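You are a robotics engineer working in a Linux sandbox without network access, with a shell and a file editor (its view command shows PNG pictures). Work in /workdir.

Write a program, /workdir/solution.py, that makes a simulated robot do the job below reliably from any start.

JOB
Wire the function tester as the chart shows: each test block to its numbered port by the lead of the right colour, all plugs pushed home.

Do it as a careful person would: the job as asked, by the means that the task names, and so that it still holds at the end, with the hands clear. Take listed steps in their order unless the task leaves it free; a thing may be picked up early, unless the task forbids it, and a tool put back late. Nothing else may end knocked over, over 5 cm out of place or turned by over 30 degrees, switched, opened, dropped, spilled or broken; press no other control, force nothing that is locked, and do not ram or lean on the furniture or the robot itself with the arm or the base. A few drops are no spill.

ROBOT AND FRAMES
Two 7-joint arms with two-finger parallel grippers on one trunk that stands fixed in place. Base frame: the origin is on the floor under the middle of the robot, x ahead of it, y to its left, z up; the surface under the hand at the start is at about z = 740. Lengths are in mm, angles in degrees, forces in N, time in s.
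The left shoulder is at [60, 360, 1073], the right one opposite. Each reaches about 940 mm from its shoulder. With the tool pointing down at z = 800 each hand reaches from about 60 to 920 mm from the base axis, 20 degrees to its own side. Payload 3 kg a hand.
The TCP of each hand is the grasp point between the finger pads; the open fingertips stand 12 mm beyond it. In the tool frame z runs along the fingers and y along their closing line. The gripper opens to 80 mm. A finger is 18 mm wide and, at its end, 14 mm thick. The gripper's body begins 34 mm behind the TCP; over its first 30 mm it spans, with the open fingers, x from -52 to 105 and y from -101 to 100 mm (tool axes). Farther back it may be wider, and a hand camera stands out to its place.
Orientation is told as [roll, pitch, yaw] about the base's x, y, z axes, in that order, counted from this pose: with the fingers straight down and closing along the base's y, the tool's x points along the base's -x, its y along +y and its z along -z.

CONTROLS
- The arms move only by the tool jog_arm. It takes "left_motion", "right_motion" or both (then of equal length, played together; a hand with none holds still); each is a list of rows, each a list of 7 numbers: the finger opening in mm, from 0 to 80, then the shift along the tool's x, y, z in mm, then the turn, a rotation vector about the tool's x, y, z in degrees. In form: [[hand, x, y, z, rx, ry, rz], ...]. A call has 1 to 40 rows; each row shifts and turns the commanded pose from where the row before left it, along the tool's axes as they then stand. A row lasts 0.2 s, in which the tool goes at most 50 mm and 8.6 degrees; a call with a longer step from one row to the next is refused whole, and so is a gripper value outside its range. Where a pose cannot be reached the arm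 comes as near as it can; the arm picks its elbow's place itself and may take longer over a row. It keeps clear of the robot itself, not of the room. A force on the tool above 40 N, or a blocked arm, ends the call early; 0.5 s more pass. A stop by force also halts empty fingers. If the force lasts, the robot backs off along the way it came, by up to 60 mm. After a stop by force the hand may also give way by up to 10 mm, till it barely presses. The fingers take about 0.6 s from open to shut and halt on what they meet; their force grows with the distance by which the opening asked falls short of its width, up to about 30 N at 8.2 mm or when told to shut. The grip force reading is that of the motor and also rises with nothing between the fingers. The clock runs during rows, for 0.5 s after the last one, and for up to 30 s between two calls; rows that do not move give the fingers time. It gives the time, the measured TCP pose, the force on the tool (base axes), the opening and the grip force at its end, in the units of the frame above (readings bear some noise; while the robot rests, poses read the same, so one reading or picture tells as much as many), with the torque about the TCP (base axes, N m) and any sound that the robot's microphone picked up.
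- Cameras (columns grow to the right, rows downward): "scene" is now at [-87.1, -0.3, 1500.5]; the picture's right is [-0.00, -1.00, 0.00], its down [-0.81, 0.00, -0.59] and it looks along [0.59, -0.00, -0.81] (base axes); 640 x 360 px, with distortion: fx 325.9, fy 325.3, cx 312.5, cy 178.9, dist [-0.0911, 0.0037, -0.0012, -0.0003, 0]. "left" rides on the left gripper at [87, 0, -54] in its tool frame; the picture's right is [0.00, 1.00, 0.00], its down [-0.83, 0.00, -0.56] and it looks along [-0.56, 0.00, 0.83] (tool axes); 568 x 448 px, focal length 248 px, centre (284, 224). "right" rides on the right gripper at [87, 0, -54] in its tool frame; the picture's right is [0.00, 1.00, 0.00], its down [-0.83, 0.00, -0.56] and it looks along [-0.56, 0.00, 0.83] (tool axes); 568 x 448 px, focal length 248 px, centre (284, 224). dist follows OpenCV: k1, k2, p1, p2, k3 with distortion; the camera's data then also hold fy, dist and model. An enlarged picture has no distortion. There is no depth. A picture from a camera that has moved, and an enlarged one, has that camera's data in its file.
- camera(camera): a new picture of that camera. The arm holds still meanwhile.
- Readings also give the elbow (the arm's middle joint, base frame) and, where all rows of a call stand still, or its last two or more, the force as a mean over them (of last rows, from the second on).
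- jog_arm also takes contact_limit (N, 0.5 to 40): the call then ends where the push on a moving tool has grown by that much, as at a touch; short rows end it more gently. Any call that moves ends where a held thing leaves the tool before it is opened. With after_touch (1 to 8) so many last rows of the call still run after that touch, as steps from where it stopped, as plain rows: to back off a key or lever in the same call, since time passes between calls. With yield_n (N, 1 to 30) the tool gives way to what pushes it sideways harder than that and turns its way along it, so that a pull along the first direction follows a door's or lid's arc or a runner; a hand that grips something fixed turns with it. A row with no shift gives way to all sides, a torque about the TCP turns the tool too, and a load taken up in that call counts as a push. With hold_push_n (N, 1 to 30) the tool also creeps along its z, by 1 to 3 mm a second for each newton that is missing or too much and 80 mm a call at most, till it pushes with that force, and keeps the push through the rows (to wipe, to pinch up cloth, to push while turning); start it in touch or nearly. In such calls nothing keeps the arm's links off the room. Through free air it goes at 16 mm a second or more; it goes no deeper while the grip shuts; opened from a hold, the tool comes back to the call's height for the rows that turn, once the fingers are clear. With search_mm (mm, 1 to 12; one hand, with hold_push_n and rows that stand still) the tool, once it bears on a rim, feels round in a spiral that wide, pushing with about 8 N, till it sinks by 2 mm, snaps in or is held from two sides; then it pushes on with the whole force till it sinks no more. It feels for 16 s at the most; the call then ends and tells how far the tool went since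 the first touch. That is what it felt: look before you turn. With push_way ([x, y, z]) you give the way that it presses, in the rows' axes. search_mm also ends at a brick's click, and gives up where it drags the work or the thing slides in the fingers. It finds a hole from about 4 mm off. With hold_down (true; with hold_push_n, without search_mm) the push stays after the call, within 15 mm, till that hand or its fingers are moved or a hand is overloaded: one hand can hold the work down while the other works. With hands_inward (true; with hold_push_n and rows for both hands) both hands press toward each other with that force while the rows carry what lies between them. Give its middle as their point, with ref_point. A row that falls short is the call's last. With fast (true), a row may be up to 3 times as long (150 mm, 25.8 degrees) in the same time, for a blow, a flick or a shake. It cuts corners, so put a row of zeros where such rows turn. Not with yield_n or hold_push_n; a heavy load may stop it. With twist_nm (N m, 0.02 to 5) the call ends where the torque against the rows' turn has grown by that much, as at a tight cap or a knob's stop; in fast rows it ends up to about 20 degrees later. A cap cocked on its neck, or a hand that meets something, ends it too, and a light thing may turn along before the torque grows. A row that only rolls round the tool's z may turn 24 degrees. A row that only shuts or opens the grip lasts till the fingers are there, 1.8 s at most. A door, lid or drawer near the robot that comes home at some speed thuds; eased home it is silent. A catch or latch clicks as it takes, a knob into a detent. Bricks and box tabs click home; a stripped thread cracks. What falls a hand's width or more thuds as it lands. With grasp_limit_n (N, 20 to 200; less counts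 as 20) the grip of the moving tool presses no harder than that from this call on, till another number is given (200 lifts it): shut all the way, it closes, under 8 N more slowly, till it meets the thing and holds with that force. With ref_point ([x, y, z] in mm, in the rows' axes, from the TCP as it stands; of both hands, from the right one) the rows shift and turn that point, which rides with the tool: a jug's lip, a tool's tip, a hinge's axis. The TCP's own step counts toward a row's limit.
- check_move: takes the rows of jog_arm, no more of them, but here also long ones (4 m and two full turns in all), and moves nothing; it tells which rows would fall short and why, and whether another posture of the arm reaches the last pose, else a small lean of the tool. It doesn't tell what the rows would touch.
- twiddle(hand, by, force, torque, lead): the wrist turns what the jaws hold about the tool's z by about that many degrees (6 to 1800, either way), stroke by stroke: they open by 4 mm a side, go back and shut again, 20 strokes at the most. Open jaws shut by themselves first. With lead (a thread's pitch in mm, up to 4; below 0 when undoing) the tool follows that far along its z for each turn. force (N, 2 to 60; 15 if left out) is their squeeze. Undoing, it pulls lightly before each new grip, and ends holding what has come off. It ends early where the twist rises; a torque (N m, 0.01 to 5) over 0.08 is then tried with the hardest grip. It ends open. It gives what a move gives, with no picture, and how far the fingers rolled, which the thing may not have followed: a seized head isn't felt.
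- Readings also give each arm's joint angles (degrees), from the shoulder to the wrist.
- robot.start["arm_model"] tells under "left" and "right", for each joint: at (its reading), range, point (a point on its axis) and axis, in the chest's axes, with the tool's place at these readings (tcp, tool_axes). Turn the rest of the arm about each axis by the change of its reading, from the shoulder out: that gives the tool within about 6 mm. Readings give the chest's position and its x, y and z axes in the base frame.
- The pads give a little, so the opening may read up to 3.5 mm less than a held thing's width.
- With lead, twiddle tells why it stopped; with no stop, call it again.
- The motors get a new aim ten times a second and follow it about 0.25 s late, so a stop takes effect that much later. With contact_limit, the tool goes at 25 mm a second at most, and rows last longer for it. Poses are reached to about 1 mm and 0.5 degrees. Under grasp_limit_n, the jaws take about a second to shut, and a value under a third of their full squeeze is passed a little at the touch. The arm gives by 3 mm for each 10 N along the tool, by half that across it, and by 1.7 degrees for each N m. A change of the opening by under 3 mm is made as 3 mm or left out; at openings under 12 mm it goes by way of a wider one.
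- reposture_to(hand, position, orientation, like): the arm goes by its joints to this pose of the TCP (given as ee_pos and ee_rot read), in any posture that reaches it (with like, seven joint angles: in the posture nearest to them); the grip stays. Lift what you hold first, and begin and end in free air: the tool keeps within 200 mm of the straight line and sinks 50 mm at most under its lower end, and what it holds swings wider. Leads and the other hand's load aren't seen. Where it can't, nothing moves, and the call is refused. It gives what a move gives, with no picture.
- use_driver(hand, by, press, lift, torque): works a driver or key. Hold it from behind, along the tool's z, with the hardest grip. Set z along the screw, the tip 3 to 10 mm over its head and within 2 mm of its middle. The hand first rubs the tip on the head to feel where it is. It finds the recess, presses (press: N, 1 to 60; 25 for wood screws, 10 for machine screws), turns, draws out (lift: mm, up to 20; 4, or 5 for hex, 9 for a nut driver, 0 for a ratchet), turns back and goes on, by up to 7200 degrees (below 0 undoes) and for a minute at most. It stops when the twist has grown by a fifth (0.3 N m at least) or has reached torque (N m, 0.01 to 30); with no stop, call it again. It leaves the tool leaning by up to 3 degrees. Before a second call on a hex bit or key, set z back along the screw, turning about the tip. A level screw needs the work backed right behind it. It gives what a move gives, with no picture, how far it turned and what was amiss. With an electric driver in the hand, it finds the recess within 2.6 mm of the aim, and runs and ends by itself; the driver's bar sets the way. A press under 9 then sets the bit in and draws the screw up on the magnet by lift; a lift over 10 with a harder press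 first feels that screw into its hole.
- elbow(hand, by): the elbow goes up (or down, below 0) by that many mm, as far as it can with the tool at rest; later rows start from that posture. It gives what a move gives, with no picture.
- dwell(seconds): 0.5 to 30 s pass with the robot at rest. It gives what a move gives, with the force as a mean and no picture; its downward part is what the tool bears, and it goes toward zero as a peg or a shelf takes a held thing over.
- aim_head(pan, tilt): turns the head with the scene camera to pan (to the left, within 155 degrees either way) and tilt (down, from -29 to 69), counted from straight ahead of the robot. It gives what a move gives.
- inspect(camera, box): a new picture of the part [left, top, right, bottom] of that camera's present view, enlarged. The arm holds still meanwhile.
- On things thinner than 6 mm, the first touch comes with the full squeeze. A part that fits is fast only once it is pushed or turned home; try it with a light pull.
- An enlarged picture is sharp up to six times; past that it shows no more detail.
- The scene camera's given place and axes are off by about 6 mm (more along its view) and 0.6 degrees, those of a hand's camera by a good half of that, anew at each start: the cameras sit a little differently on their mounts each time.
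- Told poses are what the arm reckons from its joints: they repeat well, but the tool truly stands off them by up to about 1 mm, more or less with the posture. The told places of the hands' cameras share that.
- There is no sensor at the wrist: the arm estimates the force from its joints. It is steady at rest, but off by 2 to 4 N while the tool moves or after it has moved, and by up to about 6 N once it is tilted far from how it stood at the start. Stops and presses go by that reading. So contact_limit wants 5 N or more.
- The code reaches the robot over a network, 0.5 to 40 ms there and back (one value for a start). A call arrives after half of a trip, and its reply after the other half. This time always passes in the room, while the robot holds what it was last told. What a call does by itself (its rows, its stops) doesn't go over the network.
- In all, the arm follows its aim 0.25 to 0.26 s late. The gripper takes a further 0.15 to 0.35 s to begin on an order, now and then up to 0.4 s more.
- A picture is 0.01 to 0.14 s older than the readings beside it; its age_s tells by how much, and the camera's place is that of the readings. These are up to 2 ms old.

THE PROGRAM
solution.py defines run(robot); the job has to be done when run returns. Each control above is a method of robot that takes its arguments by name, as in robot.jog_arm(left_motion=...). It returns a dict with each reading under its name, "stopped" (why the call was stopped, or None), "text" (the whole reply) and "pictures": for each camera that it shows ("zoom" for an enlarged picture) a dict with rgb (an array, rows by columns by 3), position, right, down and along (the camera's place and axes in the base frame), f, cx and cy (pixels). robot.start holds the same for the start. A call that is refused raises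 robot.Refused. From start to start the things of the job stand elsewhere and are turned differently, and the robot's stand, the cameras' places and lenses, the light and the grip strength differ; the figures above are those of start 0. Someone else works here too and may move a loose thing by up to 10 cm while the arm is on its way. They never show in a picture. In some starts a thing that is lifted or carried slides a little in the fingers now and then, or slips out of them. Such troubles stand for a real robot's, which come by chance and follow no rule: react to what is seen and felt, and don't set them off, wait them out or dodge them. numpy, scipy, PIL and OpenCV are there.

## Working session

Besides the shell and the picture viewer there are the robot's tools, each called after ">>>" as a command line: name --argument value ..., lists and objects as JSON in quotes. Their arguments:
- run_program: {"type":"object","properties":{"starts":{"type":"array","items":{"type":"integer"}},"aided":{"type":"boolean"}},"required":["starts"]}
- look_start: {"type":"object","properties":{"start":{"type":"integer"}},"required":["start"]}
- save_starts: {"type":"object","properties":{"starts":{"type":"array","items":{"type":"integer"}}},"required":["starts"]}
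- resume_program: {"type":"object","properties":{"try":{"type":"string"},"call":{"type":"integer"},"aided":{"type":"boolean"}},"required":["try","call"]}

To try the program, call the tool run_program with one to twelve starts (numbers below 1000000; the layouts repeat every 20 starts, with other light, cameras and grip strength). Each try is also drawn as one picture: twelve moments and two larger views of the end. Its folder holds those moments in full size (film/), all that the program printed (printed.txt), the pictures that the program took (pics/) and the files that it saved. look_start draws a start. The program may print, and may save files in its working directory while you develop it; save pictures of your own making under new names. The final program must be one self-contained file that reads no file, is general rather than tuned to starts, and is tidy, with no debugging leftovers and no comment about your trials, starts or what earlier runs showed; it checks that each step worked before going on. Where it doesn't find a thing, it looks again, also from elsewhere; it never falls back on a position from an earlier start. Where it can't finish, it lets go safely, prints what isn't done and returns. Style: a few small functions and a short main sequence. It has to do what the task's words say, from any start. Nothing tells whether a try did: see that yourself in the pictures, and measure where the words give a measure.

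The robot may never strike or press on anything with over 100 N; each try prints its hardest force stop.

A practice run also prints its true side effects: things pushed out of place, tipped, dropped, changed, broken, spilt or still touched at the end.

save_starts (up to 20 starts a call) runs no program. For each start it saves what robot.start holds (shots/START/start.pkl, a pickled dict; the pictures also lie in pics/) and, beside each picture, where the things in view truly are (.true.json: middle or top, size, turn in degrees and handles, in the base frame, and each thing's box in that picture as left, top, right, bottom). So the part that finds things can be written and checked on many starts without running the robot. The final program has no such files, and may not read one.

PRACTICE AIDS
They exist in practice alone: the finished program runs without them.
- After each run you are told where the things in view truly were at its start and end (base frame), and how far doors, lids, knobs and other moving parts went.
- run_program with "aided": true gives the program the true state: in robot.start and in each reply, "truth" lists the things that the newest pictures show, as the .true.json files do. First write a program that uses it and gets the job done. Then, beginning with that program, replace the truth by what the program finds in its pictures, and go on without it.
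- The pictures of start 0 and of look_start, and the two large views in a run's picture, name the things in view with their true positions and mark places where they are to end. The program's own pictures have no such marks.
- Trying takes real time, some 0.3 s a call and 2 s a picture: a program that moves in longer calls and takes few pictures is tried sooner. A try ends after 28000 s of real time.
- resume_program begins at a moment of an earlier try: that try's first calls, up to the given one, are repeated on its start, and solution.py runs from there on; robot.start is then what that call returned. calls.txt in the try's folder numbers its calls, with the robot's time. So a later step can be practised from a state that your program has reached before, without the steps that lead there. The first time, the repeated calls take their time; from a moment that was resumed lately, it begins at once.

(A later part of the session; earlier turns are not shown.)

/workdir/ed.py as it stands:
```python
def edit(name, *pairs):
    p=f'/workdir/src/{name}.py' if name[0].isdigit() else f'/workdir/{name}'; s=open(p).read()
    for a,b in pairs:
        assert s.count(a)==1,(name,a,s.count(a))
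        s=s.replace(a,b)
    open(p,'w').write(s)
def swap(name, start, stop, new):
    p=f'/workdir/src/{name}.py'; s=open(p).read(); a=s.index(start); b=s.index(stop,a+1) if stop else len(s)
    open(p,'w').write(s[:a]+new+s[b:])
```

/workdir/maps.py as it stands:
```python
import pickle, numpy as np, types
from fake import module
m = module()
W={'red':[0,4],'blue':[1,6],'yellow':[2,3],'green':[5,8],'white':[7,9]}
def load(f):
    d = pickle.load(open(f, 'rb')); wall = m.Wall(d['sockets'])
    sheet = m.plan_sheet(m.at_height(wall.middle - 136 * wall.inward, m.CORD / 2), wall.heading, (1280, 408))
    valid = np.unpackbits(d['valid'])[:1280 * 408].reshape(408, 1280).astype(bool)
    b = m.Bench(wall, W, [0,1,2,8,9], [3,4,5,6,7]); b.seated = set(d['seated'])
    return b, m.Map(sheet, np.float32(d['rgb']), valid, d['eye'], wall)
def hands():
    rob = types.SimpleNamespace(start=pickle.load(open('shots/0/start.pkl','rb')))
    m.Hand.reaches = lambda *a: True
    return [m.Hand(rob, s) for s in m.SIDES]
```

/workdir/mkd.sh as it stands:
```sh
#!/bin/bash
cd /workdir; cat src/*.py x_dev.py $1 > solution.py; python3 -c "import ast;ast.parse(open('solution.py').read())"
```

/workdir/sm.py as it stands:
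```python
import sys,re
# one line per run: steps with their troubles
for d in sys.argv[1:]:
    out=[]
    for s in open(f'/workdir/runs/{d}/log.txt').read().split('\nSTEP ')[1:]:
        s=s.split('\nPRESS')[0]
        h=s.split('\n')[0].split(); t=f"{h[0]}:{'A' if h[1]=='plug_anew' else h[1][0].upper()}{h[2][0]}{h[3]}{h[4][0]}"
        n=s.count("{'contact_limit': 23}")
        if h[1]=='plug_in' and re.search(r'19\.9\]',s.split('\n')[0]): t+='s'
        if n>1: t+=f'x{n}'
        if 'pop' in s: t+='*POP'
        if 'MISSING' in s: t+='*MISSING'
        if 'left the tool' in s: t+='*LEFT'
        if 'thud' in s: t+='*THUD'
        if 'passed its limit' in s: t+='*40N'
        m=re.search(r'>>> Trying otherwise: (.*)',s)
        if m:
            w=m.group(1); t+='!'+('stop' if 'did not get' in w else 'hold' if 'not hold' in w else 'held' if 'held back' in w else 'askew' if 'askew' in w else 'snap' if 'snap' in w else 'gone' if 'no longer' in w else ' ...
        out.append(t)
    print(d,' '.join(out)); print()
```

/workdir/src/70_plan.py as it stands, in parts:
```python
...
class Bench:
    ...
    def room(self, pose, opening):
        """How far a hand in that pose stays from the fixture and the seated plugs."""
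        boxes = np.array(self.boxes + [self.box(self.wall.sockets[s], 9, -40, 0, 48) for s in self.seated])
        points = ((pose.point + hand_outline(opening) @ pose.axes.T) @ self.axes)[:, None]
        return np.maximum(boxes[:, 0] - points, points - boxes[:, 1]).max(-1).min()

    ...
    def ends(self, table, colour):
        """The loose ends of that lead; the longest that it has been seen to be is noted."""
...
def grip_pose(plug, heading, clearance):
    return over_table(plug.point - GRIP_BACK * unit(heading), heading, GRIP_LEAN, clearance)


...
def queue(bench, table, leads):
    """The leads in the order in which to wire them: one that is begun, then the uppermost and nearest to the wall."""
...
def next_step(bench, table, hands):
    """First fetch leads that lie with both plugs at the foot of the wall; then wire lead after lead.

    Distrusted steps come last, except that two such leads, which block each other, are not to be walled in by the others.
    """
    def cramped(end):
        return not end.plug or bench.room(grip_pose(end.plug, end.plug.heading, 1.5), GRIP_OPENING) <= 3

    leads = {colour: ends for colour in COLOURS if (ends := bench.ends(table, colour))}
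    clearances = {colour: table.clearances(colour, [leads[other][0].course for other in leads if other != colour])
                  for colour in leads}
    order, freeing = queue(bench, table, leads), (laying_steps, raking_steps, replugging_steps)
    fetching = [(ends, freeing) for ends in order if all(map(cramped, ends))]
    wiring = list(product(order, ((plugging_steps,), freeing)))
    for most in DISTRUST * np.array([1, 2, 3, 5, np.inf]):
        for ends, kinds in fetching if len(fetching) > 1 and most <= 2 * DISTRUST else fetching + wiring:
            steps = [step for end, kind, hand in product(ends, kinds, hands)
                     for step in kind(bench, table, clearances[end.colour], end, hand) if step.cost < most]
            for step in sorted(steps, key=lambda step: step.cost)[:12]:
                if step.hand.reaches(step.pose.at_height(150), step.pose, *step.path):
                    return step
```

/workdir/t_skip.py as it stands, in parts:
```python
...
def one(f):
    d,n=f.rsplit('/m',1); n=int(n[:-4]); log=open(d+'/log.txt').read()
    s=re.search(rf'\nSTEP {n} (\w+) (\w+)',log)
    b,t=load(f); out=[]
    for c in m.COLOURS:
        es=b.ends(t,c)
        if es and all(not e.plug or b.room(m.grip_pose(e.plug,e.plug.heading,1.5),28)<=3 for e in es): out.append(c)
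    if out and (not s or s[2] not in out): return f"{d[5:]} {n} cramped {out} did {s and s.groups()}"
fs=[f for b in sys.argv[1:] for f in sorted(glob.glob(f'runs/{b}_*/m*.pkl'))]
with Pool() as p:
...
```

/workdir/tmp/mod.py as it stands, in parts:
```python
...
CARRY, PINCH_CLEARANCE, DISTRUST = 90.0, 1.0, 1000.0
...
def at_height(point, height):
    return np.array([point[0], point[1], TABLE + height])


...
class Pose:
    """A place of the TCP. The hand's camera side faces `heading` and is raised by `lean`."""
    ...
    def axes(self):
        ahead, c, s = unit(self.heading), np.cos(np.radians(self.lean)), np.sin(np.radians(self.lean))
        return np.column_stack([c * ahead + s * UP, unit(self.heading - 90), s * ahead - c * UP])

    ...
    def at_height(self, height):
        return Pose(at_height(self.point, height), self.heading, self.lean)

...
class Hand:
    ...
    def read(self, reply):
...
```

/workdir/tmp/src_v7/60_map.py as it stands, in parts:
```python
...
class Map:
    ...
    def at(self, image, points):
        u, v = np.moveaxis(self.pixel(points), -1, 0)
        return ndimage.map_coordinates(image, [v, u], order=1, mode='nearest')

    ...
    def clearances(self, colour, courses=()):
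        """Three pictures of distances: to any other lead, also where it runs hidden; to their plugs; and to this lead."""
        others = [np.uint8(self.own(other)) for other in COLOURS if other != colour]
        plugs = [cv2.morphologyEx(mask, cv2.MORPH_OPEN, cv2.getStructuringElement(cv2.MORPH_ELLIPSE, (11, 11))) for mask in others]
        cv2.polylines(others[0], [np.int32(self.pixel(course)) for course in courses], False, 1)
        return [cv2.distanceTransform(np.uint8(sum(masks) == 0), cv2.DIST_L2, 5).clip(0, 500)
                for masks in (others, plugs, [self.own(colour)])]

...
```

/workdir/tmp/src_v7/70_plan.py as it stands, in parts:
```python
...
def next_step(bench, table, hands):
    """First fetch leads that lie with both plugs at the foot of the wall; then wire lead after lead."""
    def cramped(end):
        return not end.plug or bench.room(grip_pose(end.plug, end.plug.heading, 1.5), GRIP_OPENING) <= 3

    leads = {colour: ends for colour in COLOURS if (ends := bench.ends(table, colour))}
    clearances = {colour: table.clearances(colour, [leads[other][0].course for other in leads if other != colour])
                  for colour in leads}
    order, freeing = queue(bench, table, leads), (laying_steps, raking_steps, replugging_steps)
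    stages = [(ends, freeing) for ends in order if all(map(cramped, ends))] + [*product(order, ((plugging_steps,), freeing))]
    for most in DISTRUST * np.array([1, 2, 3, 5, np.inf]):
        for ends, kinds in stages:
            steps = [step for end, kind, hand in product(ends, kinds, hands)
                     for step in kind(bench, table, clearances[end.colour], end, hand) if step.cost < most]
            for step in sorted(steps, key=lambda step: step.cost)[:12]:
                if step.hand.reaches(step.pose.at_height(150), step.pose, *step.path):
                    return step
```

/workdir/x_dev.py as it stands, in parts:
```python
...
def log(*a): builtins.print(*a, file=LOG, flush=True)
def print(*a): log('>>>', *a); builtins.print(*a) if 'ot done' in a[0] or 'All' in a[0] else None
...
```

View /workdir/tmp/a.png

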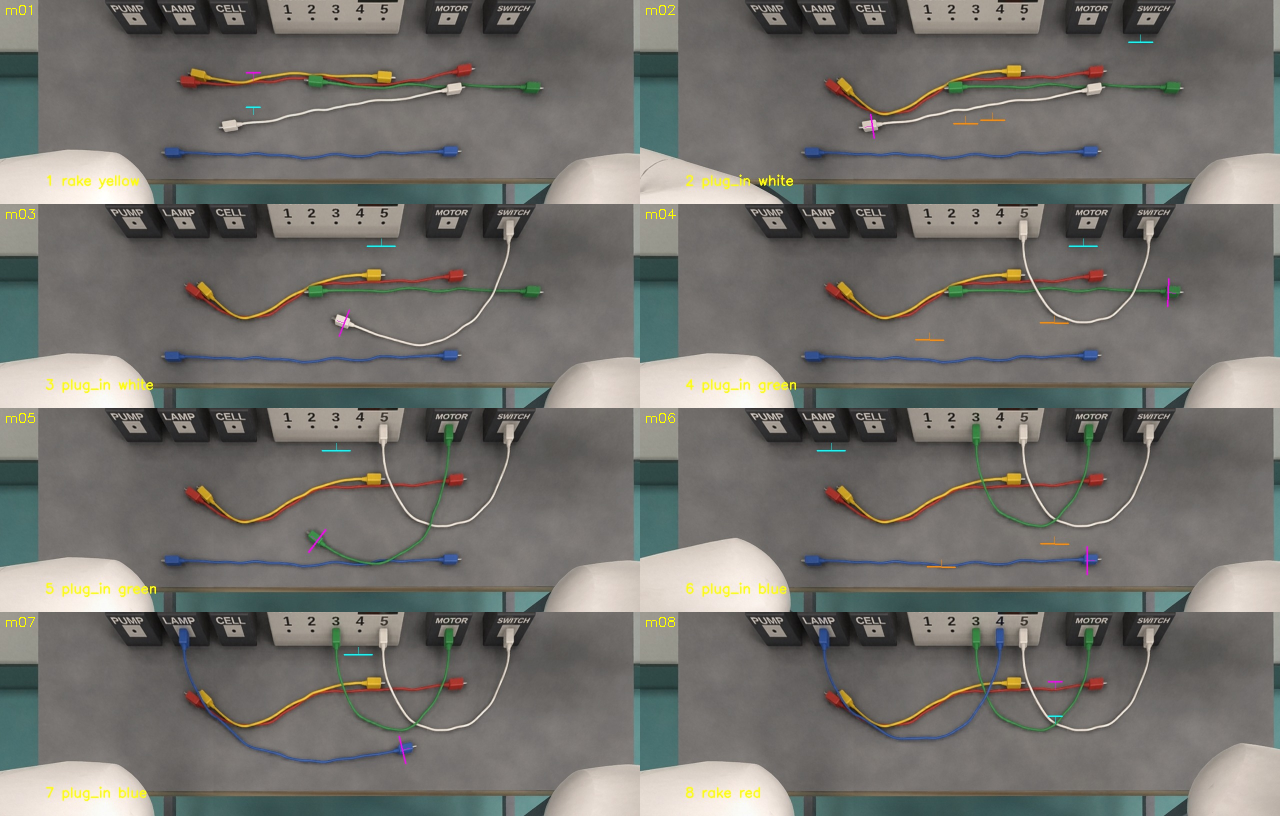

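View /workdir/tmp/b.png

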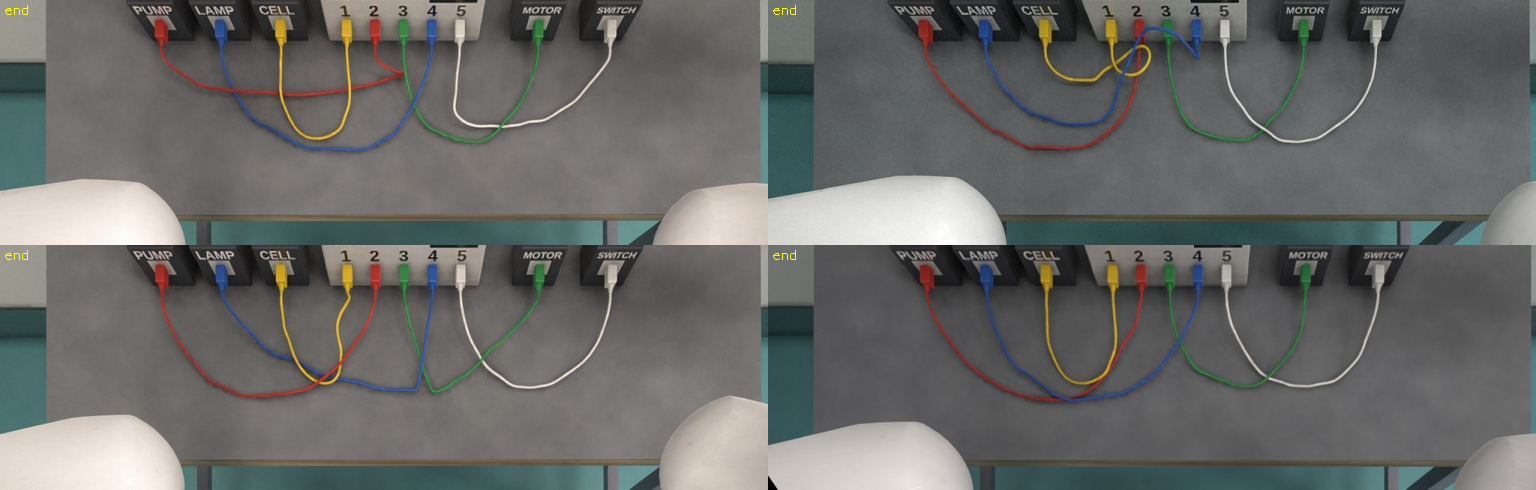

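```bash
cd /workdir; cat > t_rank.py <<'E'
import sys,glob,re
from maps import *
from multiprocessing import Pool
def one(f):
    d,n=f.rsplit('/m',1); n=int(n[:-4]); log=open(d+'/log.txt').read()
    s=re.search(rf'\nSTEP {n} (\w+) (\w+)',log)
    if not s: return
    b,t=load(f); leads={c:e for c in m.COLOURS if (e:=b.ends(t,c))}
    o=[e[0].colour for e in m.queue(b,t,leads)]
    cr=all(not e.plug or b.room(m.grip_pose(e.plug,e.plug.heading,1.5),28)<=3 for e in leads[s[2]])
    if not cr and o.index(s[2])>=1: return o.index(s[2]),f"{d[5:]} {n} {o} did {s.groups()} seated {len(b.seated)}"
fs=[f for b in sys.argv[1:] for f in sorted(glob.glob(f'runs/{b}_*/m*.pkl'))]
with Pool() as p: rs=[r for r in p.map(one,fs) if r]
print(len(fs),sum(r[0]==1 for r in rs))
for r in rs:
    if r[0]>1: print(*r)
E
time python3 t_rank.py 022 023 025 026 028
```

```text
633 21
2 026_start720 9 ['yellow', 'red', 'blue'] did ('plug_in', 'blue') seated 4
real	2m20.346s
user	4m28.:00s
sys	0m5.064s
```

```bash
cd /workdir; python3 - <<'E'
from ed import *
edit('70_plan',('''    """First fetch leads that lie with both plugs at the foot of the wall; then wire lead after lead.

    Distrusted steps come last, except that two such leads, which block each other, are not to be walled in by the others.
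    """
''','''    """First fetch leads that lie with both plugs at the foot of the wall; then wire lead after lead."""
'''),('''    fetching = [(ends, freeing) for ends in order if all(map(cramped, ends))]
    wiring = list(product(order, ((plugging_steps,), freeing)))
    for most in DISTRUST * np.array([1, 2, 3, 5, np.inf]):
        for ends, kinds in fetching if len(fetching) > 1 and most <= 2 * DISTRUST else fetching + wiring:
''','''    stages = [(ends, freeing) for ends in order if all(map(cramped, ends))] + [*product(order, ((plugging_steps,), freeing))]
    for most in DISTRUST * np.array([1, 2, 3, 5, np.inf]):
        for ends, kinds in stages:
'''))
E
./mkd.sh; diff -r tmp/src_v7 src | grep -c '^[<>]'
```

```text
58
```

>>> run_program --starts '[740,760,743,749,751,755,744,756,759,752,742,745]' --aided true

```text
start 740: the program ran to its end; ended at 1348 s after 815 calls; force stops 0; side effects: none; picture: runs/029_start740/film.png
truly, at the start (base frame, mm): red lead middle [459.0, 39.0, 743.0]; red plug middle [466.0, 315.0, 747.0], turned -91.0 degrees; red plug middle [447.0, -236.0, 747.0], turned -99.0 degrees; blue lead middle [281.0, 70.0, 743.0]; blue plug middle [282.0, 346.0, 747.0], turned -89.0 degrees; blue plug middle [284.0, -206.0, 747.0], turned -84.0 degrees; yellow lead middle [505.0, 115.0, 743.0]; yellow plug middle [512.0, 301.0, 747.0], turned -103.0 degrees; yellow plug middle [494.0, -70.0, 747.0], turned -81.0 degrees; green lead middle [424.0, -154.0, 743.0]; green plug middle [439.0, 61.0, 747.0], turned 80.0 degrees; green plug middle [411.0, -370.0, 747.0], turned -134.0 degrees; white lead middle [375.0, 10.0, 743.0]; white plug middle [336.0, 232.0, 747.0], turned 103.0 degrees; white plug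 middle [409.0, -213.0, 747.0], turned 96.0 degrees; wiring chart middle [782.0, 126.0, 906.0], turned -86.0 degrees
truly, at the end (base frame, mm): red lead middle [434.0, 257.0, 768.0]; red plug middle [508.0, 65.0, 780.0], turned 164.0 degrees; red plug middle [508.0, 405.0, 780.0], turned -90.0 degrees; blue lead middle [394.0, 159.0, 759.0]; blue plug middle [508.0, -25.0, 780.0], turned 90.0 degrees; blue plug middle [508.0, 310.0, 780.0], turned -105.0 degrees; yellow lead middle [449.0, 115.0, 766.0]; yellow plug middle [508.0, 110.0, 780.0], turned 47.0 degrees; yellow plug middle [508.0, 215.0, 780.0], turned 90.0 degrees; green lead middle [423.0, -54.0, 766.0]; green plug middle [508.0, 20.0, 779.0], turned 38.0 degrees; green plug middle [508.0, -195.0, 779.0], turned 159.0 degrees; white lead middle [405.0, -190.0, 758.0]; white plug middle [508.0, -70.0, 780.0], turned 41.0 degrees; white plug middle [508.0, -310.0, 780.0], turned 155.0 degrees
All leads are plugged in as the chart shows.

start 760: the program ran to its end; ended at 1074 s after 580 calls; force stops 0; side effects: none; picture: runs/029_start760/film.png
truly, at the start (base frame, mm): red lead middle [459.0, 39.0, 743.0]; red plug middle [466.0, 315.0, 747.0], turned -91.0 degrees; red plug middle [447.0, -236.0, 747.0], turned -99.0 degrees; blue lead middle [281.0, 70.0, 743.0]; blue plug middle [282.0, 346.0, 747.0], turned -89.0 degrees; blue plug middle [284.0, -206.0, 747.0], turned -84.0 degrees; yellow lead middle [505.0, 115.0, 743.0]; yellow plug middle [512.0, 301.0, 747.0], turned -103.0 degrees; yellow plug middle [494.0, -70.0, 747.0], turned -81.0 degrees; green lead middle [424.0, -154.0, 743.0]; green plug middle [439.0, 61.0, 747.0], turned 80.0 degrees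; green plug middle [411.0, -370.0, 747.0], turned -134.0 degrees; white lead middle [375.0, 10.0, 743.0]; white plug middle [336.0, 232.0, 747.0], turned 103.0 degrees; white plug middle [409.0, -213.0, 747.0], turned 96.0 degrees; wiring chart middle [782.0, 126.0, 906.0], turned -86.0 degrees
truly, at the end (base frame, mm): red lead middle [396.0, 217.0, 757.0]; red plug middle [508.0, 405.0, 779.0], turned -90.0 degrees; red plug middle [508.0, 65.0, 780.0], turned 21.0 degrees; blue lead middle [391.0, 146.0, 757.0]; blue plug middle [508.0, -25.0, 780.0], turned 90.0 degrees; blue plug middle [508.0, 310.0, 780.0], turned -177.0 degrees; yellow lead middle [415.0, 162.0, 764.0]; yellow plug middle [508.0, 215.0, 779.0], turned -165.0 degrees; yellow plug middle [508.0, 110.0, 780.0], turned 90.0 degrees; green lead middle [407.0, -86.0, 759.0]; green plug middle [508.0, 20.0, 780.0], turned 162.0 degrees; green plug middle [508.0, -195.0, 780.0], turned 168.0 degrees; white lead middle [405.0, -190.0, 758.0]; white plug middle [508.0, -70.0, 780.0], turned 95.0 degrees; white plug middle [508.0, -310.0, 780.0], turned -164.0 degrees
All leads are plugged in as the chart shows.

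start 743: the program ran to its end; ended at 1103 s after 590 calls; force stops 0; side effects: none; picture: runs/029_start743/film.png
truly, at the start (base frame, mm): red lead middle [498.0, -49.0, 743.0]; red plug middle [494.0, 227.0, 747.0], turned -89.0 degrees; red plug middle [497.0, -325.0, 747.0], turned -97.0 degrees; blue lead middle [363.0, 55.0, 743.0]; blue plug middle [321.0, 327.0, 747.0], turned -80.0 degrees; blue plug middle [410.0, -217.0, 747.0], turned -75.0 degrees; yellow lead middle [445.0, -33.0, 743.0]; yellow plug middle [441.0, 153.0, 747.0], turned -99.0 degrees; yellow plug middle [447.0, -219.0, 747.0], turned -77.0 degrees; green lead middle [336.0, -98.0, 744.0]; green plug middle [326.0, 117.0, 747.0], turned -106.0 degrees; green plug middle [358.0, -312.0, 747.0], turned -85.0 degrees; white lead middle [325.0, 0.0, 743.0]; white plug middle [350.0, 224.0, 747.0], turned -93.0 degrees; white plug middle [306.0, -223.0, 747.0], turned -87.0 degrees; wiring chart middle [770.0, 103.0, 906.0], turned -93.0 degrees
truly, at the end (base frame, mm): red lead middle [394.0, 227.0, 756.0]; red plug middle [508.0, 65.0, 780.0], turned 90.0 degrees; red plug middle [508.0, 405.0, 780.0], turned 60.0 degrees; blue lead middle [391.0, 144.0, 755.0]; blue plug middle [508.0, 310.0, 780.0], turned 62.0 degrees; blue plug middle [508.0, -25.0, 780.0], turned -17.0 degrees; yellow lead middle [414.0, 178.0, 765.0]; yellow plug middle [508.0, 110.0, 780.0], turned 90.0 degrees; yellow plug middle [508.0, 215.0, 780.0], turned -90.0 degrees; green lead middle [408.0, -82.0, 757.0]; green plug middle [508.0, -195.0, 780.0], turned 45.0 degrees; green plug middle [508.0, 20.0, 780.0], turned -120.0 degrees; white lead middle [405.0, -190.0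, 758.0]; white plug middle [508.0, -70.0, 780.0], turned -152.0 degrees; white plug middle [508.0, -310.0, 780.0], turned 169.0 degrees
All leads are plugged in as the chart shows.

start 749: the program ran to its end; ended at 1258 s after 678 calls; force stops 0; side effects: none; picture: runs/029_start749/film.png
truly, at the start (base frame, mm): red lead middle [460.0, -1.0, 743.0]; red plug middle [421.0, 272.0, 747.0], turned 25.0 degrees; red plug middle [490.0, -275.0, 747.0], turned 124.0 degrees; blue lead middle [293.0, -30.0, 743.0]; blue plug middle [288.0, 245.0, 747.0], turned -83.0 degrees; blue plug middle [302.0, -306.0, 747.0], turned -74.0 degrees; yellow lead middle [466.0, 124.0, 745.0]; yellow plug middle [477.0, 309.0, 747.0], turned -142.0 degrees; yellow plug middle [452.0, -61.0, 748.0], turned -83.0 degrees; green lead middle [321.0, -19.0, 743.0]; green plug middle [334.0, 196.0, 747.0], turned -91.0 degrees; green plug middle [318.0, -234.0, 747.0], turned -69.0 degrees; white lead middle [341.0, 64.0, 744.0]; white plug middle [372.0, 288.0, 747.0], turned 82.0 degrees; white plug middle [311.0, -160.0, 748.0], turned -96.0 degrees; wiring chart middle [784.0, 193.0, 906.0], turned -83.0 degrees
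truly, at the end (base frame, mm): red lead middle [393.0, 279.0, 755.0]; red plug middle [508.0, 115.0, 779.0], turned 90.0 degrees; red plug middle [508.0, 455.0, 780.0], turned 138.0 degrees; blue lead middle [391.0, 190.0, 756.0]; blue plug middle [508.0, 25.0, 780.0], turned 90.0 degrees; blue plug middle [508.0, 360.0, 780.0], turned 62.0 degrees; yellow lead middle [413.0, 216.0, 758.0]; yellow plug middle [508.0, 265.0, 780.0], turned 16.0 degrees; yellow plug middle [508.0, 160.0, 780.0], turned -90.0 degrees; green lead middle [406.0, -37.0, 760.0]; green plug middle [508.0, -145.0, 780.0], turned -27.0 degrees; green plug middle [508.0, 70.0, 780.0], turned -172.0 degrees; white lead middle [406.0, -138.0, 757.0]; white plug middle [508.0, -260.0, 780.0], turned -176.0 degrees; white plug middle [508.0, -20.0, 780.0], turned -27.0 degrees
All leads are plugged in as the chart shows.

start 751: the program ran to its end; ended at 1131 s after 615 calls; force stops 0; side effects: none; picture: runs/029_start751/film.png
truly, at the start (base frame, mm): red lead middle [456.0, 271.0, 743.0]; red plug middle [413.0, 543.0, 747.0], turned -84.0 degrees; red plug middle [496.0, -1.0, 747.0], turned -83.0 degrees; blue lead middle [363.0, 96.0, 743.0]; blue plug middle [306.0, 365.0, 747.0], turned -71.0 degrees; blue plug middle [426.0, -172.0, 747.0], turned -73.0 degrees; yellow lead middle [452.0, 140.0, 743.0]; yellow plug middle [464.0, 323.0, 747.0], turned 47.0 degrees; yellow plug middle [462.0, -45.0, 747.0], turned -91.0 degrees; green lead middle [316.0, 73.0, 743.0]; green plug middle [332.0, 288.0, 747.0], turned -81.0 degrees; green plug middle [307.0, -143.0, 747.0], turned -144.0 degrees; white lead middle [434.0, 52.0, 743.0]; white plug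 middle [388.0, 273.0, 747.0], turned -81.0 degrees; white plug middle [479.0, -169.0, 747.0], turned -74.0 degrees; wiring chart middle [786.0, 125.0, 906.0], turned -83.0 degrees
truly, at the end (base frame, mm): red lead middle [393.0, 336.0, 756.0]; red plug middle [508.0, 505.0, 780.0], turned -4.0 degrees; red plug middle [508.0, 165.0, 780.0], turned -90.0 degrees; blue lead middle [390.0, 245.0, 757.0]; blue plug middle [508.0, 410.0, 780.0], turned -49.0 degrees; blue plug middle [508.0, 75.0, 780.0], turned -106.0 degrees; yellow lead middle [414.0, 249.0, 762.0]; yellow plug middle [508.0, 210.0, 780.0], turned -90.0 degrees; yellow plug middle [508.0, 315.0, 780.0], turned -90.0 degrees; green lead middle [407.0, 13.0, 760.0]; green plug middle [508.0, -95.0, 780.0], turned 70.0 degrees; green plug middle [508.0, 120.0, 780.0], turned 139.0 degrees; white lead middle [404.0, -88.0, 760.0]; white plug middle [508.0, 30.0, 780.0], turned -87.0 degrees; white plug middle [508.0, -210.0, 780.0], turned -179.0 degrees
All leads are plugged in as the chart shows.

start 755: the program ran to its end; ended at 1049 s after 575 calls; force stops 0; side effects: none; picture: runs/029_start755/film.png
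truly, at the start (base frame, mm): red lead middle [453.0, 68.0, 743.0]; red plug middle [480.0, 342.0, 747.0], turned -95.0 degrees; red plug middle [421.0, -206.0, 747.0], turned -103.0 degrees; blue lead middle [285.0, 36.0, 743.0]; blue plug middle [294.0, 312.0, 747.0], turned 89.0 degrees; blue plug middle [286.0, -240.0, 747.0], turned 88.0 degrees; yellow lead middle [474.0, 84.0, 743.0]; yellow plug middle [492.0, 268.0, 747.0], turned -106.0 degrees; yellow plug middle [453.0, -101.0, 747.0], turned -84.0 degrees; green lead middle [308.0, 26.0, 743.0]; green plug middle [304.0, 242.0, 747.0], turned 159.0 degrees; green plug middle [318.0, -189.0, 747.0], turned -75.0 degrees; white lead middle [332.0, 112.0, 744.0]; white plug middle [356.0, 337.0, 747.0], turned -103.0 degrees; white plug middle [302.0, -111.0, 748.0], turned -98.0 degrees
truly, at the end (base frame, mm): red lead middle [391.0, 284.0, 757.0]; red plug middle [508.0, 115.0, 780.0], turned 90.0 degrees; red plug middle [508.0, 455.0, 780.0], turned 99.0 degrees; blue lead middle [389.0, 199.0, 759.0]; blue plug middle [508.0, 25.0, 780.0], turned 90.0 degrees; blue plug middle [508.0, 360.0, 779.0], turned 179.0 degrees; yellow lead middle [412.0, 211.0, 761.0]; yellow plug middle [508.0, 160.0, 780.0], turned 41.0 degrees; yellow plug middle [508.0, 265.0, 780.0], turned 141.0 degrees; green lead middle [405.0, -33.0, 763.0]; green plug middle [508.0, 70.0, 780.0], turned -90.0 degrees; green plug middle [508.0, -145.0, 780.0], turned -85.0 degrees; white lead middle [404.0, -135.0, 761.0]; white plug middle [508.0, -20.0, 779.0], turned -90.0 degrees; white plug middle [508.0, -260.0, 780.0], turned 8.0 degrees
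All leads are plugged in as the chart shows.

start 744: the program ran to its end; ended at 1042 s after 549 calls; force stops 0; side effects: none; picture: runs/029_start744/film.png
truly, at the start (base frame, mm): red lead middle [525.0, 21.0, 743.0]; red plug middle [497.0, 296.0, 747.0], turned -84.0 degrees; red plug middle [548.0, -253.0, 747.0], turned -93.0 degrees; blue lead middle [385.0, 72.0, 743.0]; blue plug middle [428.0, 344.0, 747.0], turned -97.0 degrees; blue plug middle [347.0, -201.0, 747.0], turned -92.0 degrees; yellow lead middle [488.0, -20.0, 743.0]; yellow plug middle [493.0, 165.0, 747.0], turned -103.0 degrees; yellow plug middle [480.0, -206.0, 747.0], turned -80.0 degrees; green lead middle [426.0, -190.0, 743.0]; green plug middle [448.0, 25.0, 747.0], turned -95.0 degrees; green plug middle [408.0, -405.0, 747.0], turned -99.0 degrees; white lead middle [515.0, -86.0, 743.0]; white plug middle [526.0, 140.0, 748.0], turned -96.0 degrees; white plug middle [501.0, -311.0, 747.0], turned -88.0 degrees; wiring chart middle [838.0, -76.0, 906.0], turned -92.0 degrees
truly, at the end (base frame, mm): red lead middle [443.0, 184.0, 757.0]; red plug middle [558.0, 15.0, 780.0], turned -10.0 degrees; red plug middle [558.0, 355.0, 780.0], turned 90.0 degrees; blue lead middle [441.0, 83.0, 757.0]; blue plug middle [558.0, -75.0, 780.0], turned 27.0 degrees; blue plug middle [558.0, 260.0, 780.0], turned 90.0 degrees; yellow lead middle [462.0, 114.0, 761.0]; yellow plug middle [558.0, 60.0, 780.0], turned -63.0 degrees; yellow plug middle [558.0, 165.0, 780.0], turned -111.0 degrees; green lead middle [456.0, -133.0, 761.0]; green plug middle [558.0, -245.0, 780.0], turned 90.0 degrees; green plug middle [558.0, -30.0, 780.0], turned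 115.0 degrees; white lead middle [458.0, -237.0, 758.0]; white plug middle [558.0, -120.0, 780.0], turned -168.0 degrees; white plug middle [558.0, -360.0, 780.0], turned 128.0 degrees
All leads are plugged in as the chart shows.

start 756: the program ran to its end; ended at 1054 s after 563 calls; force stops 0; side effects: none; picture: runs/029_start756/film.png
truly, at the start (base frame, mm): red lead middle [535.0, -2.0, 743.0]; red plug middle [539.0, 274.0, 747.0], turned -91.0 degrees; red plug middle [526.0, -278.0, 747.0], turned -97.0 degrees; blue lead middle [354.0, 110.0, 743.0]; blue plug middle [392.0, 383.0, 747.0], turned -96.0 degrees; blue plug middle [321.0, -164.0, 747.0], turned -91.0 degrees; yellow lead middle [529.0, -2.0, 745.0]; yellow plug middle [500.0, 181.0, 747.0], turned 139.0 degrees; yellow plug middle [579.0, -181.0, 747.0], turned -67.0 degrees; green lead middle [375.0, -83.0, 743.0]; green plug middle [369.0, 133.0, 747.0], turned -88.0 degrees; green plug middle [384.0, -299.0, 747.0], turned -92.0 degrees; white lead middle [490.0, -154.0, 743.0]; white plug middle [496.0, 72.0, 747.0], turned 81.0 degrees; white plug middle [477.0, -379.0, 747.0], turned 76.0 degrees; wiring chart middle [833.0, -17.0, 906.0], turned -89.0 degrees
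truly, at the end (base frame, mm): red lead middle [441.0, 184.0, 757.0]; red plug middle [558.0, 15.0, 780.0], turned 95.0 degrees; red plug middle [558.0, 355.0, 780.0], turned 125.0 degrees; blue lead middle [439.0, 99.0, 758.0]; blue plug middle [558.0, 260.0, 780.0], turned 171.0 degrees; blue plug middle [558.0, -75.0, 780.0], turned -90.0 degrees; yellow lead middle [463.0, 111.0, 760.0]; yellow plug middle [558.0, 165.0, 780.0], turned -70.0 degrees; yellow plug middle [558.0, 60.0, 780.0], turned -102.0 degrees; green lead middle [457.0, -139.0, 759.0]; green plug middle [558.0, -245.0, 780.0], turned 104.0 degrees; green plug middle [558.0, -30.0, 780.0], turned 151.0 degrees; white lead middle [454.0, -239.0, 758.0]; white plug middle [558.0, -360.0, 780.0], turned 1.0 degrees; white plug middle [558.0, -120.0, 781.0], turned 6.0 degrees
All leads are plugged in as the chart shows.

start 759: the program ran to its end; ended at 1120 s after 599 calls; force stops 0; side effects: none; picture: runs/029_start759/film.png
truly, at the start (base frame, mm): red lead middle [517.0, 7.0, 743.0]; red plug middle [501.0, 282.0, 747.0], turned -86.0 degrees; red plug middle [527.0, -269.0, 747.0], turned -94.0 degrees; blue lead middle [341.0, 49.0, 743.0]; blue plug middle [374.0, 322.0, 747.0], turned -95.0 degrees; blue plug middle [314.0, -226.0, 747.0], turned -90.0 degrees; yellow lead middle [555.0, -1.0, 743.0]; yellow plug middle [543.0, 185.0, 747.0], turned -97.0 degrees; yellow plug middle [564.0, -186.0, 747.0], turned -75.0 degrees; green lead middle [450.0, -101.0, 743.0]; green plug middle [445.0, 115.0, 747.0], turned -88.0 degrees; green plug middle [459.0, -316.0, 747.0], turned -92.0 degrees; white lead middle [407.0, -23.0, 743.0]; white plug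 middle [409.0, 202.0, 747.0], turned -91.0 degrees; white plug middle [401.0, -249.0, 747.0], turned -84.0 degrees; wiring chart middle [810.0, 18.0, 906.0], turned -90.0 degrees
truly, at the end (base frame, mm): red lead middle [442.0, 228.0, 759.0]; red plug middle [558.0, 405.0, 780.0], turned -90.0 degrees; red plug middle [558.0, 65.0, 780.0], turned 128.0 degrees; blue lead middle [440.0, 144.0, 757.0]; blue plug middle [558.0, 310.0, 780.0], turned -14.0 degrees; blue plug middle [558.0, -25.0, 780.0], turned 135.0 degrees; yellow lead middle [462.0, 167.0, 761.0]; yellow plug middle [558.0, 215.0, 780.0], turned -90.0 degrees; yellow plug middle [558.0, 110.0, 780.0], turned 2.0 degrees; green lead middle [456.0, -86.0, 759.0]; green plug middle [558.0, 20.0, 780.0], turned -143.0 degrees; green plug middle [558.0, -195.0, 780.0], turned 138.0 degrees; white lead middle [455.0, -190.0, 759.0]; white plug middle [558.0, -70.0, 780.0], turned -153.0 degrees; white plug middle [558.0, -310.0, 780.0], turned 146.0 degrees
All leads are plugged in as the chart shows.

start 752: the program ran to its end; ended at 961 s after 515 calls; force stops 1, the hardest at 40 N; side effects: none; picture: runs/029_start752/film.png
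truly, at the start (base frame, mm): red lead middle [481.0, 130.0, 744.0]; red plug middle [420.0, 399.0, 747.0], turned -62.0 degrees; red plug middle [543.0, -138.0, 747.0], turned -91.0 degrees; blue lead middle [421.0, -18.0, 743.0]; blue plug middle [373.0, 253.0, 747.0], turned -70.0 degrees; blue plug middle [468.0, -289.0, 747.0], turned 77.0 degrees; yellow lead middle [520.0, 116.0, 744.0]; yellow plug middle [529.0, 301.0, 747.0], turned -106.0 degrees; yellow plug middle [508.0, -69.0, 748.0], turned -93.0 degrees; green lead middle [449.0, 56.0, 744.0]; green plug middle [495.0, 266.0, 747.0], turned -69.0 degrees; green plug middle [375.0, -145.0, 747.0], turned -133.0 degrees; white lead middle [403.0, -45.0, 744.0]; white plug middle [400.0, 181.0, 748.0], turned -84.0 degrees; white plug middle [398.0, -270.0, 747.0], turned -83.0 degrees; wiring chart middle [820.0, 89.0, 906.0], turned -93.0 degrees
truly, at the end (base frame, mm): red lead middle [445.0, 224.0, 757.0]; red plug middle [558.0, 405.0, 780.0], turned -81.0 degrees; red plug middle [558.0, 65.0, 780.0], turned -90.0 degrees; blue lead middle [440.0, 142.0, 757.0]; blue plug middle [558.0, 310.0, 780.0], turned 67.0 degrees; blue plug middle [558.0, -25.0, 780.0], turned -90.0 degrees; yellow lead middle [462.0, 164.0, 760.0]; yellow plug middle [558.0, 110.0, 780.0], turned -63.0 degrees; yellow plug middle [558.0, 215.0, 780.0], turned -131.0 degrees; green lead middle [457.0, -81.0, 758.0]; green plug middle [558.0, 20.0, 780.0], turned 59.0 degrees; green plug middle [558.0, -195.0, 780.0], turned 160.0 degrees; white lead middle [455.0, -190.0, 757.0]; white plug middle [558.0, -70.0, 780.0], turned 4.0 degrees; white plug middle [558.0, -310.0, 780.0], turned 140.0 degrees
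All leads are plugged in as the chart shows.

start 742: the program ran to its end; ended at 1275 s after 668 calls; force stops 0; side effects: none; picture: runs/029_start742/film.png
truly, at the start (base frame, mm): red lead middle [421.0, -88.0, 743.0]; red plug middle [404.0, 187.0, 747.0], turned -86.0 degrees; red plug middle [433.0, -364.0, 747.0], turned -94.0 degrees; blue lead middle [281.0, 104.0, 743.0]; blue plug middle [283.0, 380.0, 747.0], turned -89.0 degrees; blue plug middle [285.0, -172.0, 747.0], turned -84.0 degrees; yellow lead middle [456.0, 12.0, 743.0]; yellow plug middle [460.0, 198.0, 747.0], turned -102.0 degrees; yellow plug middle [448.0, -174.0, 747.0], turned -80.0 degrees; green lead middle [320.0, 13.0, 743.0]; green plug middle [302.0, 228.0, 747.0], turned -84.0 degrees; green plug middle [343.0, -202.0, 747.0], turned -89.0 degrees; white lead middle [378.0, -18.0, 743.0]; white plug middle [364.0, 207.0, 747.0], turned -87.0 degrees; white plug middle [387.0, -244.0, 747.0], turned -80.0 degrees; wiring chart middle [767.0, -86.0, 906.0], turned -92.0 degrees
truly, at the end (base frame, mm): red lead middle [408.0, 198.0, 757.0]; red plug middle [508.0, 15.0, 780.0], turned 90.0 degrees; red plug middle [508.0, 355.0, 780.0], turned -90.0 degrees; blue lead middle [393.0, 95.0, 755.0]; blue plug middle [508.0, -75.0, 780.0], turned 90.0 degrees; blue plug middle [508.0, 260.0, 780.0], turned -142.0 degrees; yellow lead middle [415.0, 125.0, 763.0]; yellow plug middle [508.0, 165.0, 780.0], turned 111.0 degrees; yellow plug middle [508.0, 60.0, 780.0], turned 134.0 degrees; green lead middle [407.0, -138.0, 758.0]; green plug middle [508.0, -245.0, 780.0], turned 67.0 degrees; green plug middle [508.0, -30.0, 780.0], turned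 -146.0 degrees; white lead middle [405.0, -242.0, 759.0]; white plug middle [508.0, -120.0, 780.0], turned -17.0 degrees; white plug middle [508.0, -360.0, 780.0], turned 31.0 degrees
All leads are plugged in as the chart shows.

start 745: the program ran to its end; ended at 988 s after 526 calls; force stops 0; side effects: none; picture: runs/029_start745/film.png
truly, at the start (base frame, mm): red lead middle [559.0, -32.0, 744.0]; red plug middle [574.0, 241.0, 747.0], turned -116.0 degrees; red plug middle [525.0, -305.0, 747.0], turned -91.0 degrees; blue lead middle [436.0, 41.0, 743.0]; blue plug middle [455.0, 316.0, 747.0], turned -93.0 degrees; blue plug middle [421.0, -234.0, 747.0], turned -88.0 degrees; yellow lead middle [626.0, 107.0, 743.0]; yellow plug middle [638.0, 293.0, 747.0], turned -104.0 degrees; yellow plug middle [611.0, -78.0, 747.0], turned -82.0 degrees; green lead middle [470.0, -9.0, 743.0]; green plug middle [464.0, 207.0, 747.0], turned -88.0 degrees; green plug middle [481.0, -224.0, 747.0], turned -92.0 degrees; white lead middle [577.0, 32.0, 743.0]; white plug middle [532.0, 252.0, 747.0], turned -48.0 degrees; white plug middle [583.0, -191.0, 747.0], turned -68.0 degrees; wiring chart middle [942.0, -38.0, 906.0], turned -92.0 degrees
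truly, at the end (base frame, mm): red lead middle [541.0, 225.0, 758.0]; red plug middle [658.0, 65.0, 780.0], turned 118.0 degrees; red plug middle [658.0, 405.0, 780.0], turned 90.0 degrees; blue lead middle [539.0, 148.0, 758.0]; blue plug middle [658.0, 310.0, 780.0], turned 24.0 degrees; blue plug middle [658.0, -25.0, 780.0], turned -90.0 degrees; yellow lead middle [567.0, 147.0, 760.0]; yellow plug middle [658.0, 215.0, 780.0], turned 77.0 degrees; yellow plug middle [658.0, 110.0, 780.0], turned -113.0 degrees; green lead middle [556.0, -87.0, 759.0]; green plug middle [658.0, 20.0, 780.0], turned 139.0 degrees; green plug middle [658.0, -195.0, 780.0], turned 165.0 degrees; white lead middle [556.0, -185.0, 758.0]; white plug middle [658.0, -70.0, 780.0], turned 47.0 degrees; white plug middle [658.0, -310.0, 780.0], turned 107.0 degrees
All leads are plugged in as the chart shows.
```

```bash
cd /workdir; python3 sm.py $(cd runs; ls -d 029_*) | grep . | cut -c1-330; grep -n -B7 -A4 "passed its limit" runs/029_start752/log.txt | cut -c1-250; grep -h ">>>" runs/029_*/log.txt | sort | uniq -c; grep -c "^PRESS" runs/029_*/log.txt | tr '\n' ' '
```

```text
029_start740 1:Ry-r 2:Ry-l 3:Ly-r 4:Lr-l 5:Pw9rs 6:Pw7r 7:Pg8r 8:Pg5l 9:Pb1l 10:Pb6r 11:Ly-l 12:Lr-r 13:Lr-r 14:Ly-r 15:Py2ls 16:Py3ls 17:Lr-l 18:Lr-l!rest 19:Rr-l!held 20:Rr-r!held 21:Lr-l*THUD 22:Pr0l 23:Pr4ls
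029_start742 1:Ly-l 2:Py2r 3:Lr-l 4:Py3rsx3 5:Pg8rsx6 6:Lr-l!rest 7:Pg5r 8:Lr-l!hold 9:Lr-l!hold 10:Pb1l 11:Pb6l 12:Rr-r 13:Lr-r 14:Lr-l 15:Pr0l 16:Ar0l*POP 17:Pr4r 18:Pw9rs 19:Pw7r
029_start743 1:Rr-r 2:Ly-l 3:Lr-r 4:Pr0l 5:Pr4ls 6:Ly-l!rest 7:Ly-l 8:Py2ls 9:Py3ls 10:Pg8rs 11:Lg-l 12:Pg5l 13:Pw9l 14:Pw7rsx3 15:Pb1ls 16:Pb6r
029_start744 1:Lw-r 2:Lr-l 3:Ly-r 4:Pr4l 5:Pr0l 6:Pb6ls 7:Pb1l 8:Lw-l 9:Pw9r 10:Pw7r 11:Py2rs 12:Py3ls 13:Pg5r 14:Pg8r
029_start745 1:Ry-l 2:Ly-l 3:Py2l 4:Py3ls 5:Lr-r 6:Pr4ls 7:Pr0l 8:Pw7l 9:Pw9rs 10:Pg8rs 11:Pg5l 12:Pb1l 13:Pb6r
029_start749 1:Ry-l 2:Ry-r 3:Ly-r 4:Rr-r 5:Lr-r 6:Pb1lx3 7:Pb6ls 8:Pw9rsx3 9:Pw7lsx3 10:Pg5l 11:Pg8l 12:Ry-l 13:Pr0l 14:Pr4l 15:Py2l 16:Py3ls!rest 17:Py3ls!rest 18:Ay2l*POP 19:Py3l
029_start751 1:Ry-l 2:Ry-l!held 3:Ry-r 4:Pw7l 5:Ly-l 6:Pw9l 7:Py2ls*POP*THUD 8:Ly-l 9:Lw-r*THUD!hold 10:Py3rs 11:Pw9l 12:Pr0l 13:Pr4rs 14:Pg8rs 15:Pg5l 16:Pb1l 17:Pb6l
029_start752 1:Ry-l*40N!held 2:Ry-l 3:Ry-l 4:Pr0l 5:Pr4l 6:Py2l 7:Py3l 8:Pg8rs 9:Pg5l 10:Pw9r 11:Pw7r 12:Pb1ls 13:Pb6r
029_start755 1:Ry-l 2:Ry-r 3:Ry-l!held 4:Lr-r 5:Ly-r 6:Py2rs 7:Py3ls 8:Pr0l 9:Pr4rs 10:Pw9rs 11:Pw7l 12:Pg8rsx6 13:Pg5rs 14:Pb1l 15:Pb6r
029_start756 1:Lw-r 2:Ry-l 3:Rr-r 4:Ly-l 5:Lr-r 6:Py2l 7:Py3l 8:Pr0l 9:Pr4rs 10:Pw7rx3 11:Pw9r 12:Pg8ls 13:Pg5r 14:Pb1l 15:Pb6r
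029_start759 1:Ry-l 2:Ry-r 3:Ry-l!held 4:Lr-r 5:Pg8r 6:Pg5l 7:Pw9r 8:Pw7rx3 9:Pb1l 10:Lr-l 11:Pb6r 12:Py2l 13:Ay2l*POP 14:Py3ls 15:Pr0l 16:Pr4ls
029_start760 1:Ry-l 2:Ry-l 3:Ly-r 4:Ry-r 5:Lr-l 6:Pw9rs 7:Pw7r 8:Pg8r 9:Pg5l 10:Pb1l 11:Pb6r 12:Py2ls 13:Py3ls 14:Pr0l 15:Pr4l
19-  empty [0, 1, 2, 3, 4, 5, 6, 7, 8, 9] GAPS {}
20-STEP 1 rake yellow - left cost 257 open 0 [540.1 170.8  15.8] 180 -28 -> [487.1 170.8  15.8] 180 L 375 gap 32 3.1s
21-   61s l 13  [538.8 170.   89.1] 180 -28 w 0.0 F [ 1.  -1.5  2.8] [  -6   21   22  134 -102   13  110]  
22-   62s l 1 {'contact_limit': 7} [540.3 171.5  65.3] 180 -28 w 0.0 F [ 0.7 -0.9  0.9] [  -6   26   22  132 -108   15  116]  
23-   64s l 1 {'contact_limit': 7} [540.2 170.7  29.1] 180 -28 w 0.0 F [ 0.2 -0.8  1.6] [ -18   35   33  130 -116   23  118]  
24-   67s l 9 {'contact_limit': 7} [539.7 170.4  15.8] 180 -28 w 0.0 F [-0.4 -0.2  2.1] [ -20   38   36  130 -118   26  118]  
25-   69s l 2 {'contact_limit': 7} [504.3 170.4  16. ] 180 -28 w 0.0 F [ 1.6 -0.8  2.1] [ -31   41   47  136 -121   34  118] stopped in row 2 (left hand): changed by as much as was aske 
26:   70s l 1 {'contact_limit': 7} [500.4 170.9  16.3] 180 -28 w 0.0 F [ 1.5 -0.6  2.1] [ -33   42   48  137 -121   35  117] stopped in row 1 (left hand): passed its limit at 40 N (the  
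27->>> Trying otherwise: the left hand is held back.
28-   72s l 3  [500.4 171.   16.3] 180 -28 w 28.0 F [ 1.6 -0.5  2.2] [ -33   42   48  137 -121   35  117]  
29-   72s l 2  [500.6 171.3  40.9] 180 -28 w 28.0 F [ 1.2 -0.6  1.9] [ -38   40   53  139 -118   35  114]  
30-   74s l 3  [500.6 171.3  40.9] 180 -28 w 79.9 F [ 1.1 -0.7  2. ] [ -38   40   53  139 -118   35  114]  
     12 >>> All leads are plugged in as the chart shows.
      5 >>> Trying otherwise: the left hand came to rest on something.
      2 >>> Trying otherwise: the left hand does not hold what it should.
      5 >>> Trying otherwise: the left hand is held back.
      1 >>> Trying otherwise: the right hand does not hold what it should.
      1 >>> Trying otherwise: the right hand is held back.
runs/029_start740/log.txt:10 runs/029_start742/log.txt:10 runs/029_start743/log.txt:10 runs/029_start744/log.txt:10 runs/029_start745/log.txt:10 runs/029_start749/log.txt:10 runs/029_start751/log.txt:10 runs/029_start752/log.txt:10 runs/029_start755/log.txt:10 runs/029_start756/log.txt:10 runs/029_start759/log.txt:10 runs/029_start760/log.txt:10 
```

```bash
cd /workdir; cat > t_rk.py <<'E'
import glob,re,sys
from maps import *
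# every rake: lean, outcome, and the least distance of the camera's path from plugs / cords
rows=[]
for d in sorted(sum((glob.glob(f'runs/{b}_*') for b in sys.argv[1:]),[])):
    for s in open(d+'/log.txt').read().split('\nSTEP ')[1:]:
        h=s.split('\n')[0]
        if ' rake ' not in h: continue
        n=int(h.split()[0]); v=re.findall(r'\[(.*?)\] (-?\d+) ?(-?\d+)?',h); p=np.array(v[0][0].split(),float); q=np.array(v[1][0].split(),float); hd,ln=int(v[0][1]),int(v[0][2])
        b,t=load(f'{d}/m{n:02d}.pkl'); cl=t.clearances('none') 
        pose=m.Pose(p+[0,0,740],hd,ln); cam=pose.point+pose.axes@[92,0,-50]; path=m.at_height(cam,10)+np.linspace(0,1,20)[:,None]*(q-p)*[1,1,0]
        print(d[5:],n,h.split()[2],h.split()[4],hd,ln,'camh',round(cam[2]-740),'plug',t.at(cl[1],path).min().round(),'HELD' if 'held back' in s else '','40N' if 'passed its' in s else '','stops',s.count('changed by'))
E
sed -i "s/cl=t.clearances('none') /cl=[np.minimum(a,c) for a,c in zip(t.clearances('red'),t.clearances('blue'))]/" t_rk.py; python3 t_rk.py 023 025 026 029 | awk '$6==-28 || /HELD/' ; python3 t_rk.py 023 025 026 029 | awk '{k=$5" "$6; n[k]++; s[k]+=($NF>0)} END{for(k in n) print k,n[k],s[k]}'
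```

```text
023_start605 1 yellow left 180 -28 camh 17 plug 20.0   stops 0
023_start615 1 yellow left 180 -28 camh 17 plug 57.0   stops 0
025_start705 1 yellow left 180 -28 camh 17 plug 21.0   stops 0
025_start708 1 yellow left 180 -28 camh 17 plug 7.0 HELD  stops 3
025_start709 4 red right -180 -28 camh 17 plug 12.0   stops 0
025_start713 1 yellow left 180 -28 camh 17 plug 0.0 HELD  stops 2
026_start720 2 yellow left 180 -28 camh 17 plug 10.0   stops 0
026_start729 4 red right -180 -28 camh 17 plug 12.0   stops 1
026_start732 1 yellow left 180 -28 camh 17 plug 0.0   stops 2
026_start735 1 yellow left 180 -28 camh 17 plug 68.0   stops 0
029_start740 2 yellow left 180 -28 camh 17 plug 36.0   stops 0
029_start740 19 red left 180 -10 camh 48 plug 128.0 HELD  stops 2
029_start740 20 red right -180 -10 camh 48 plug 151.0 HELD  stops 1
029_start745 1 yellow left 180 -28 camh 17 plug 21.0   stops 0
029_start749 4 red right -180 -28 camh 17 plug 13.0   stops 0
029_start751 2 yellow left 180 -10 camh 48 plug 0.0 HELD  stops 3
029_start752 1 yellow left 180 -28 camh 17 plug 0.0 HELD 40N stops 1
029_start755 1 yellow left 180 -28 camh 17 plug 58.0   stops 0
029_start755 3 yellow left 180 -10 camh 48 plug 27.0 HELD  stops 2
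029_start756 3 red right -180 -28 camh 17 plug 64.0   stops 0
029_start759 2 yellow right -180 -28 camh 17 plug 96.0   stops 0
029_start759 3 yellow left 180 -10 camh 48 plug 24.0 HELD  stops 3
029_start760 2 yellow left 180 -28 camh 17 plug 29.0   stops 1
180 -28 13 5
-180 -28 5 1
0 35 13 0
180 -10 28 6
180 -20 3 0
-180 -10 18 5
```

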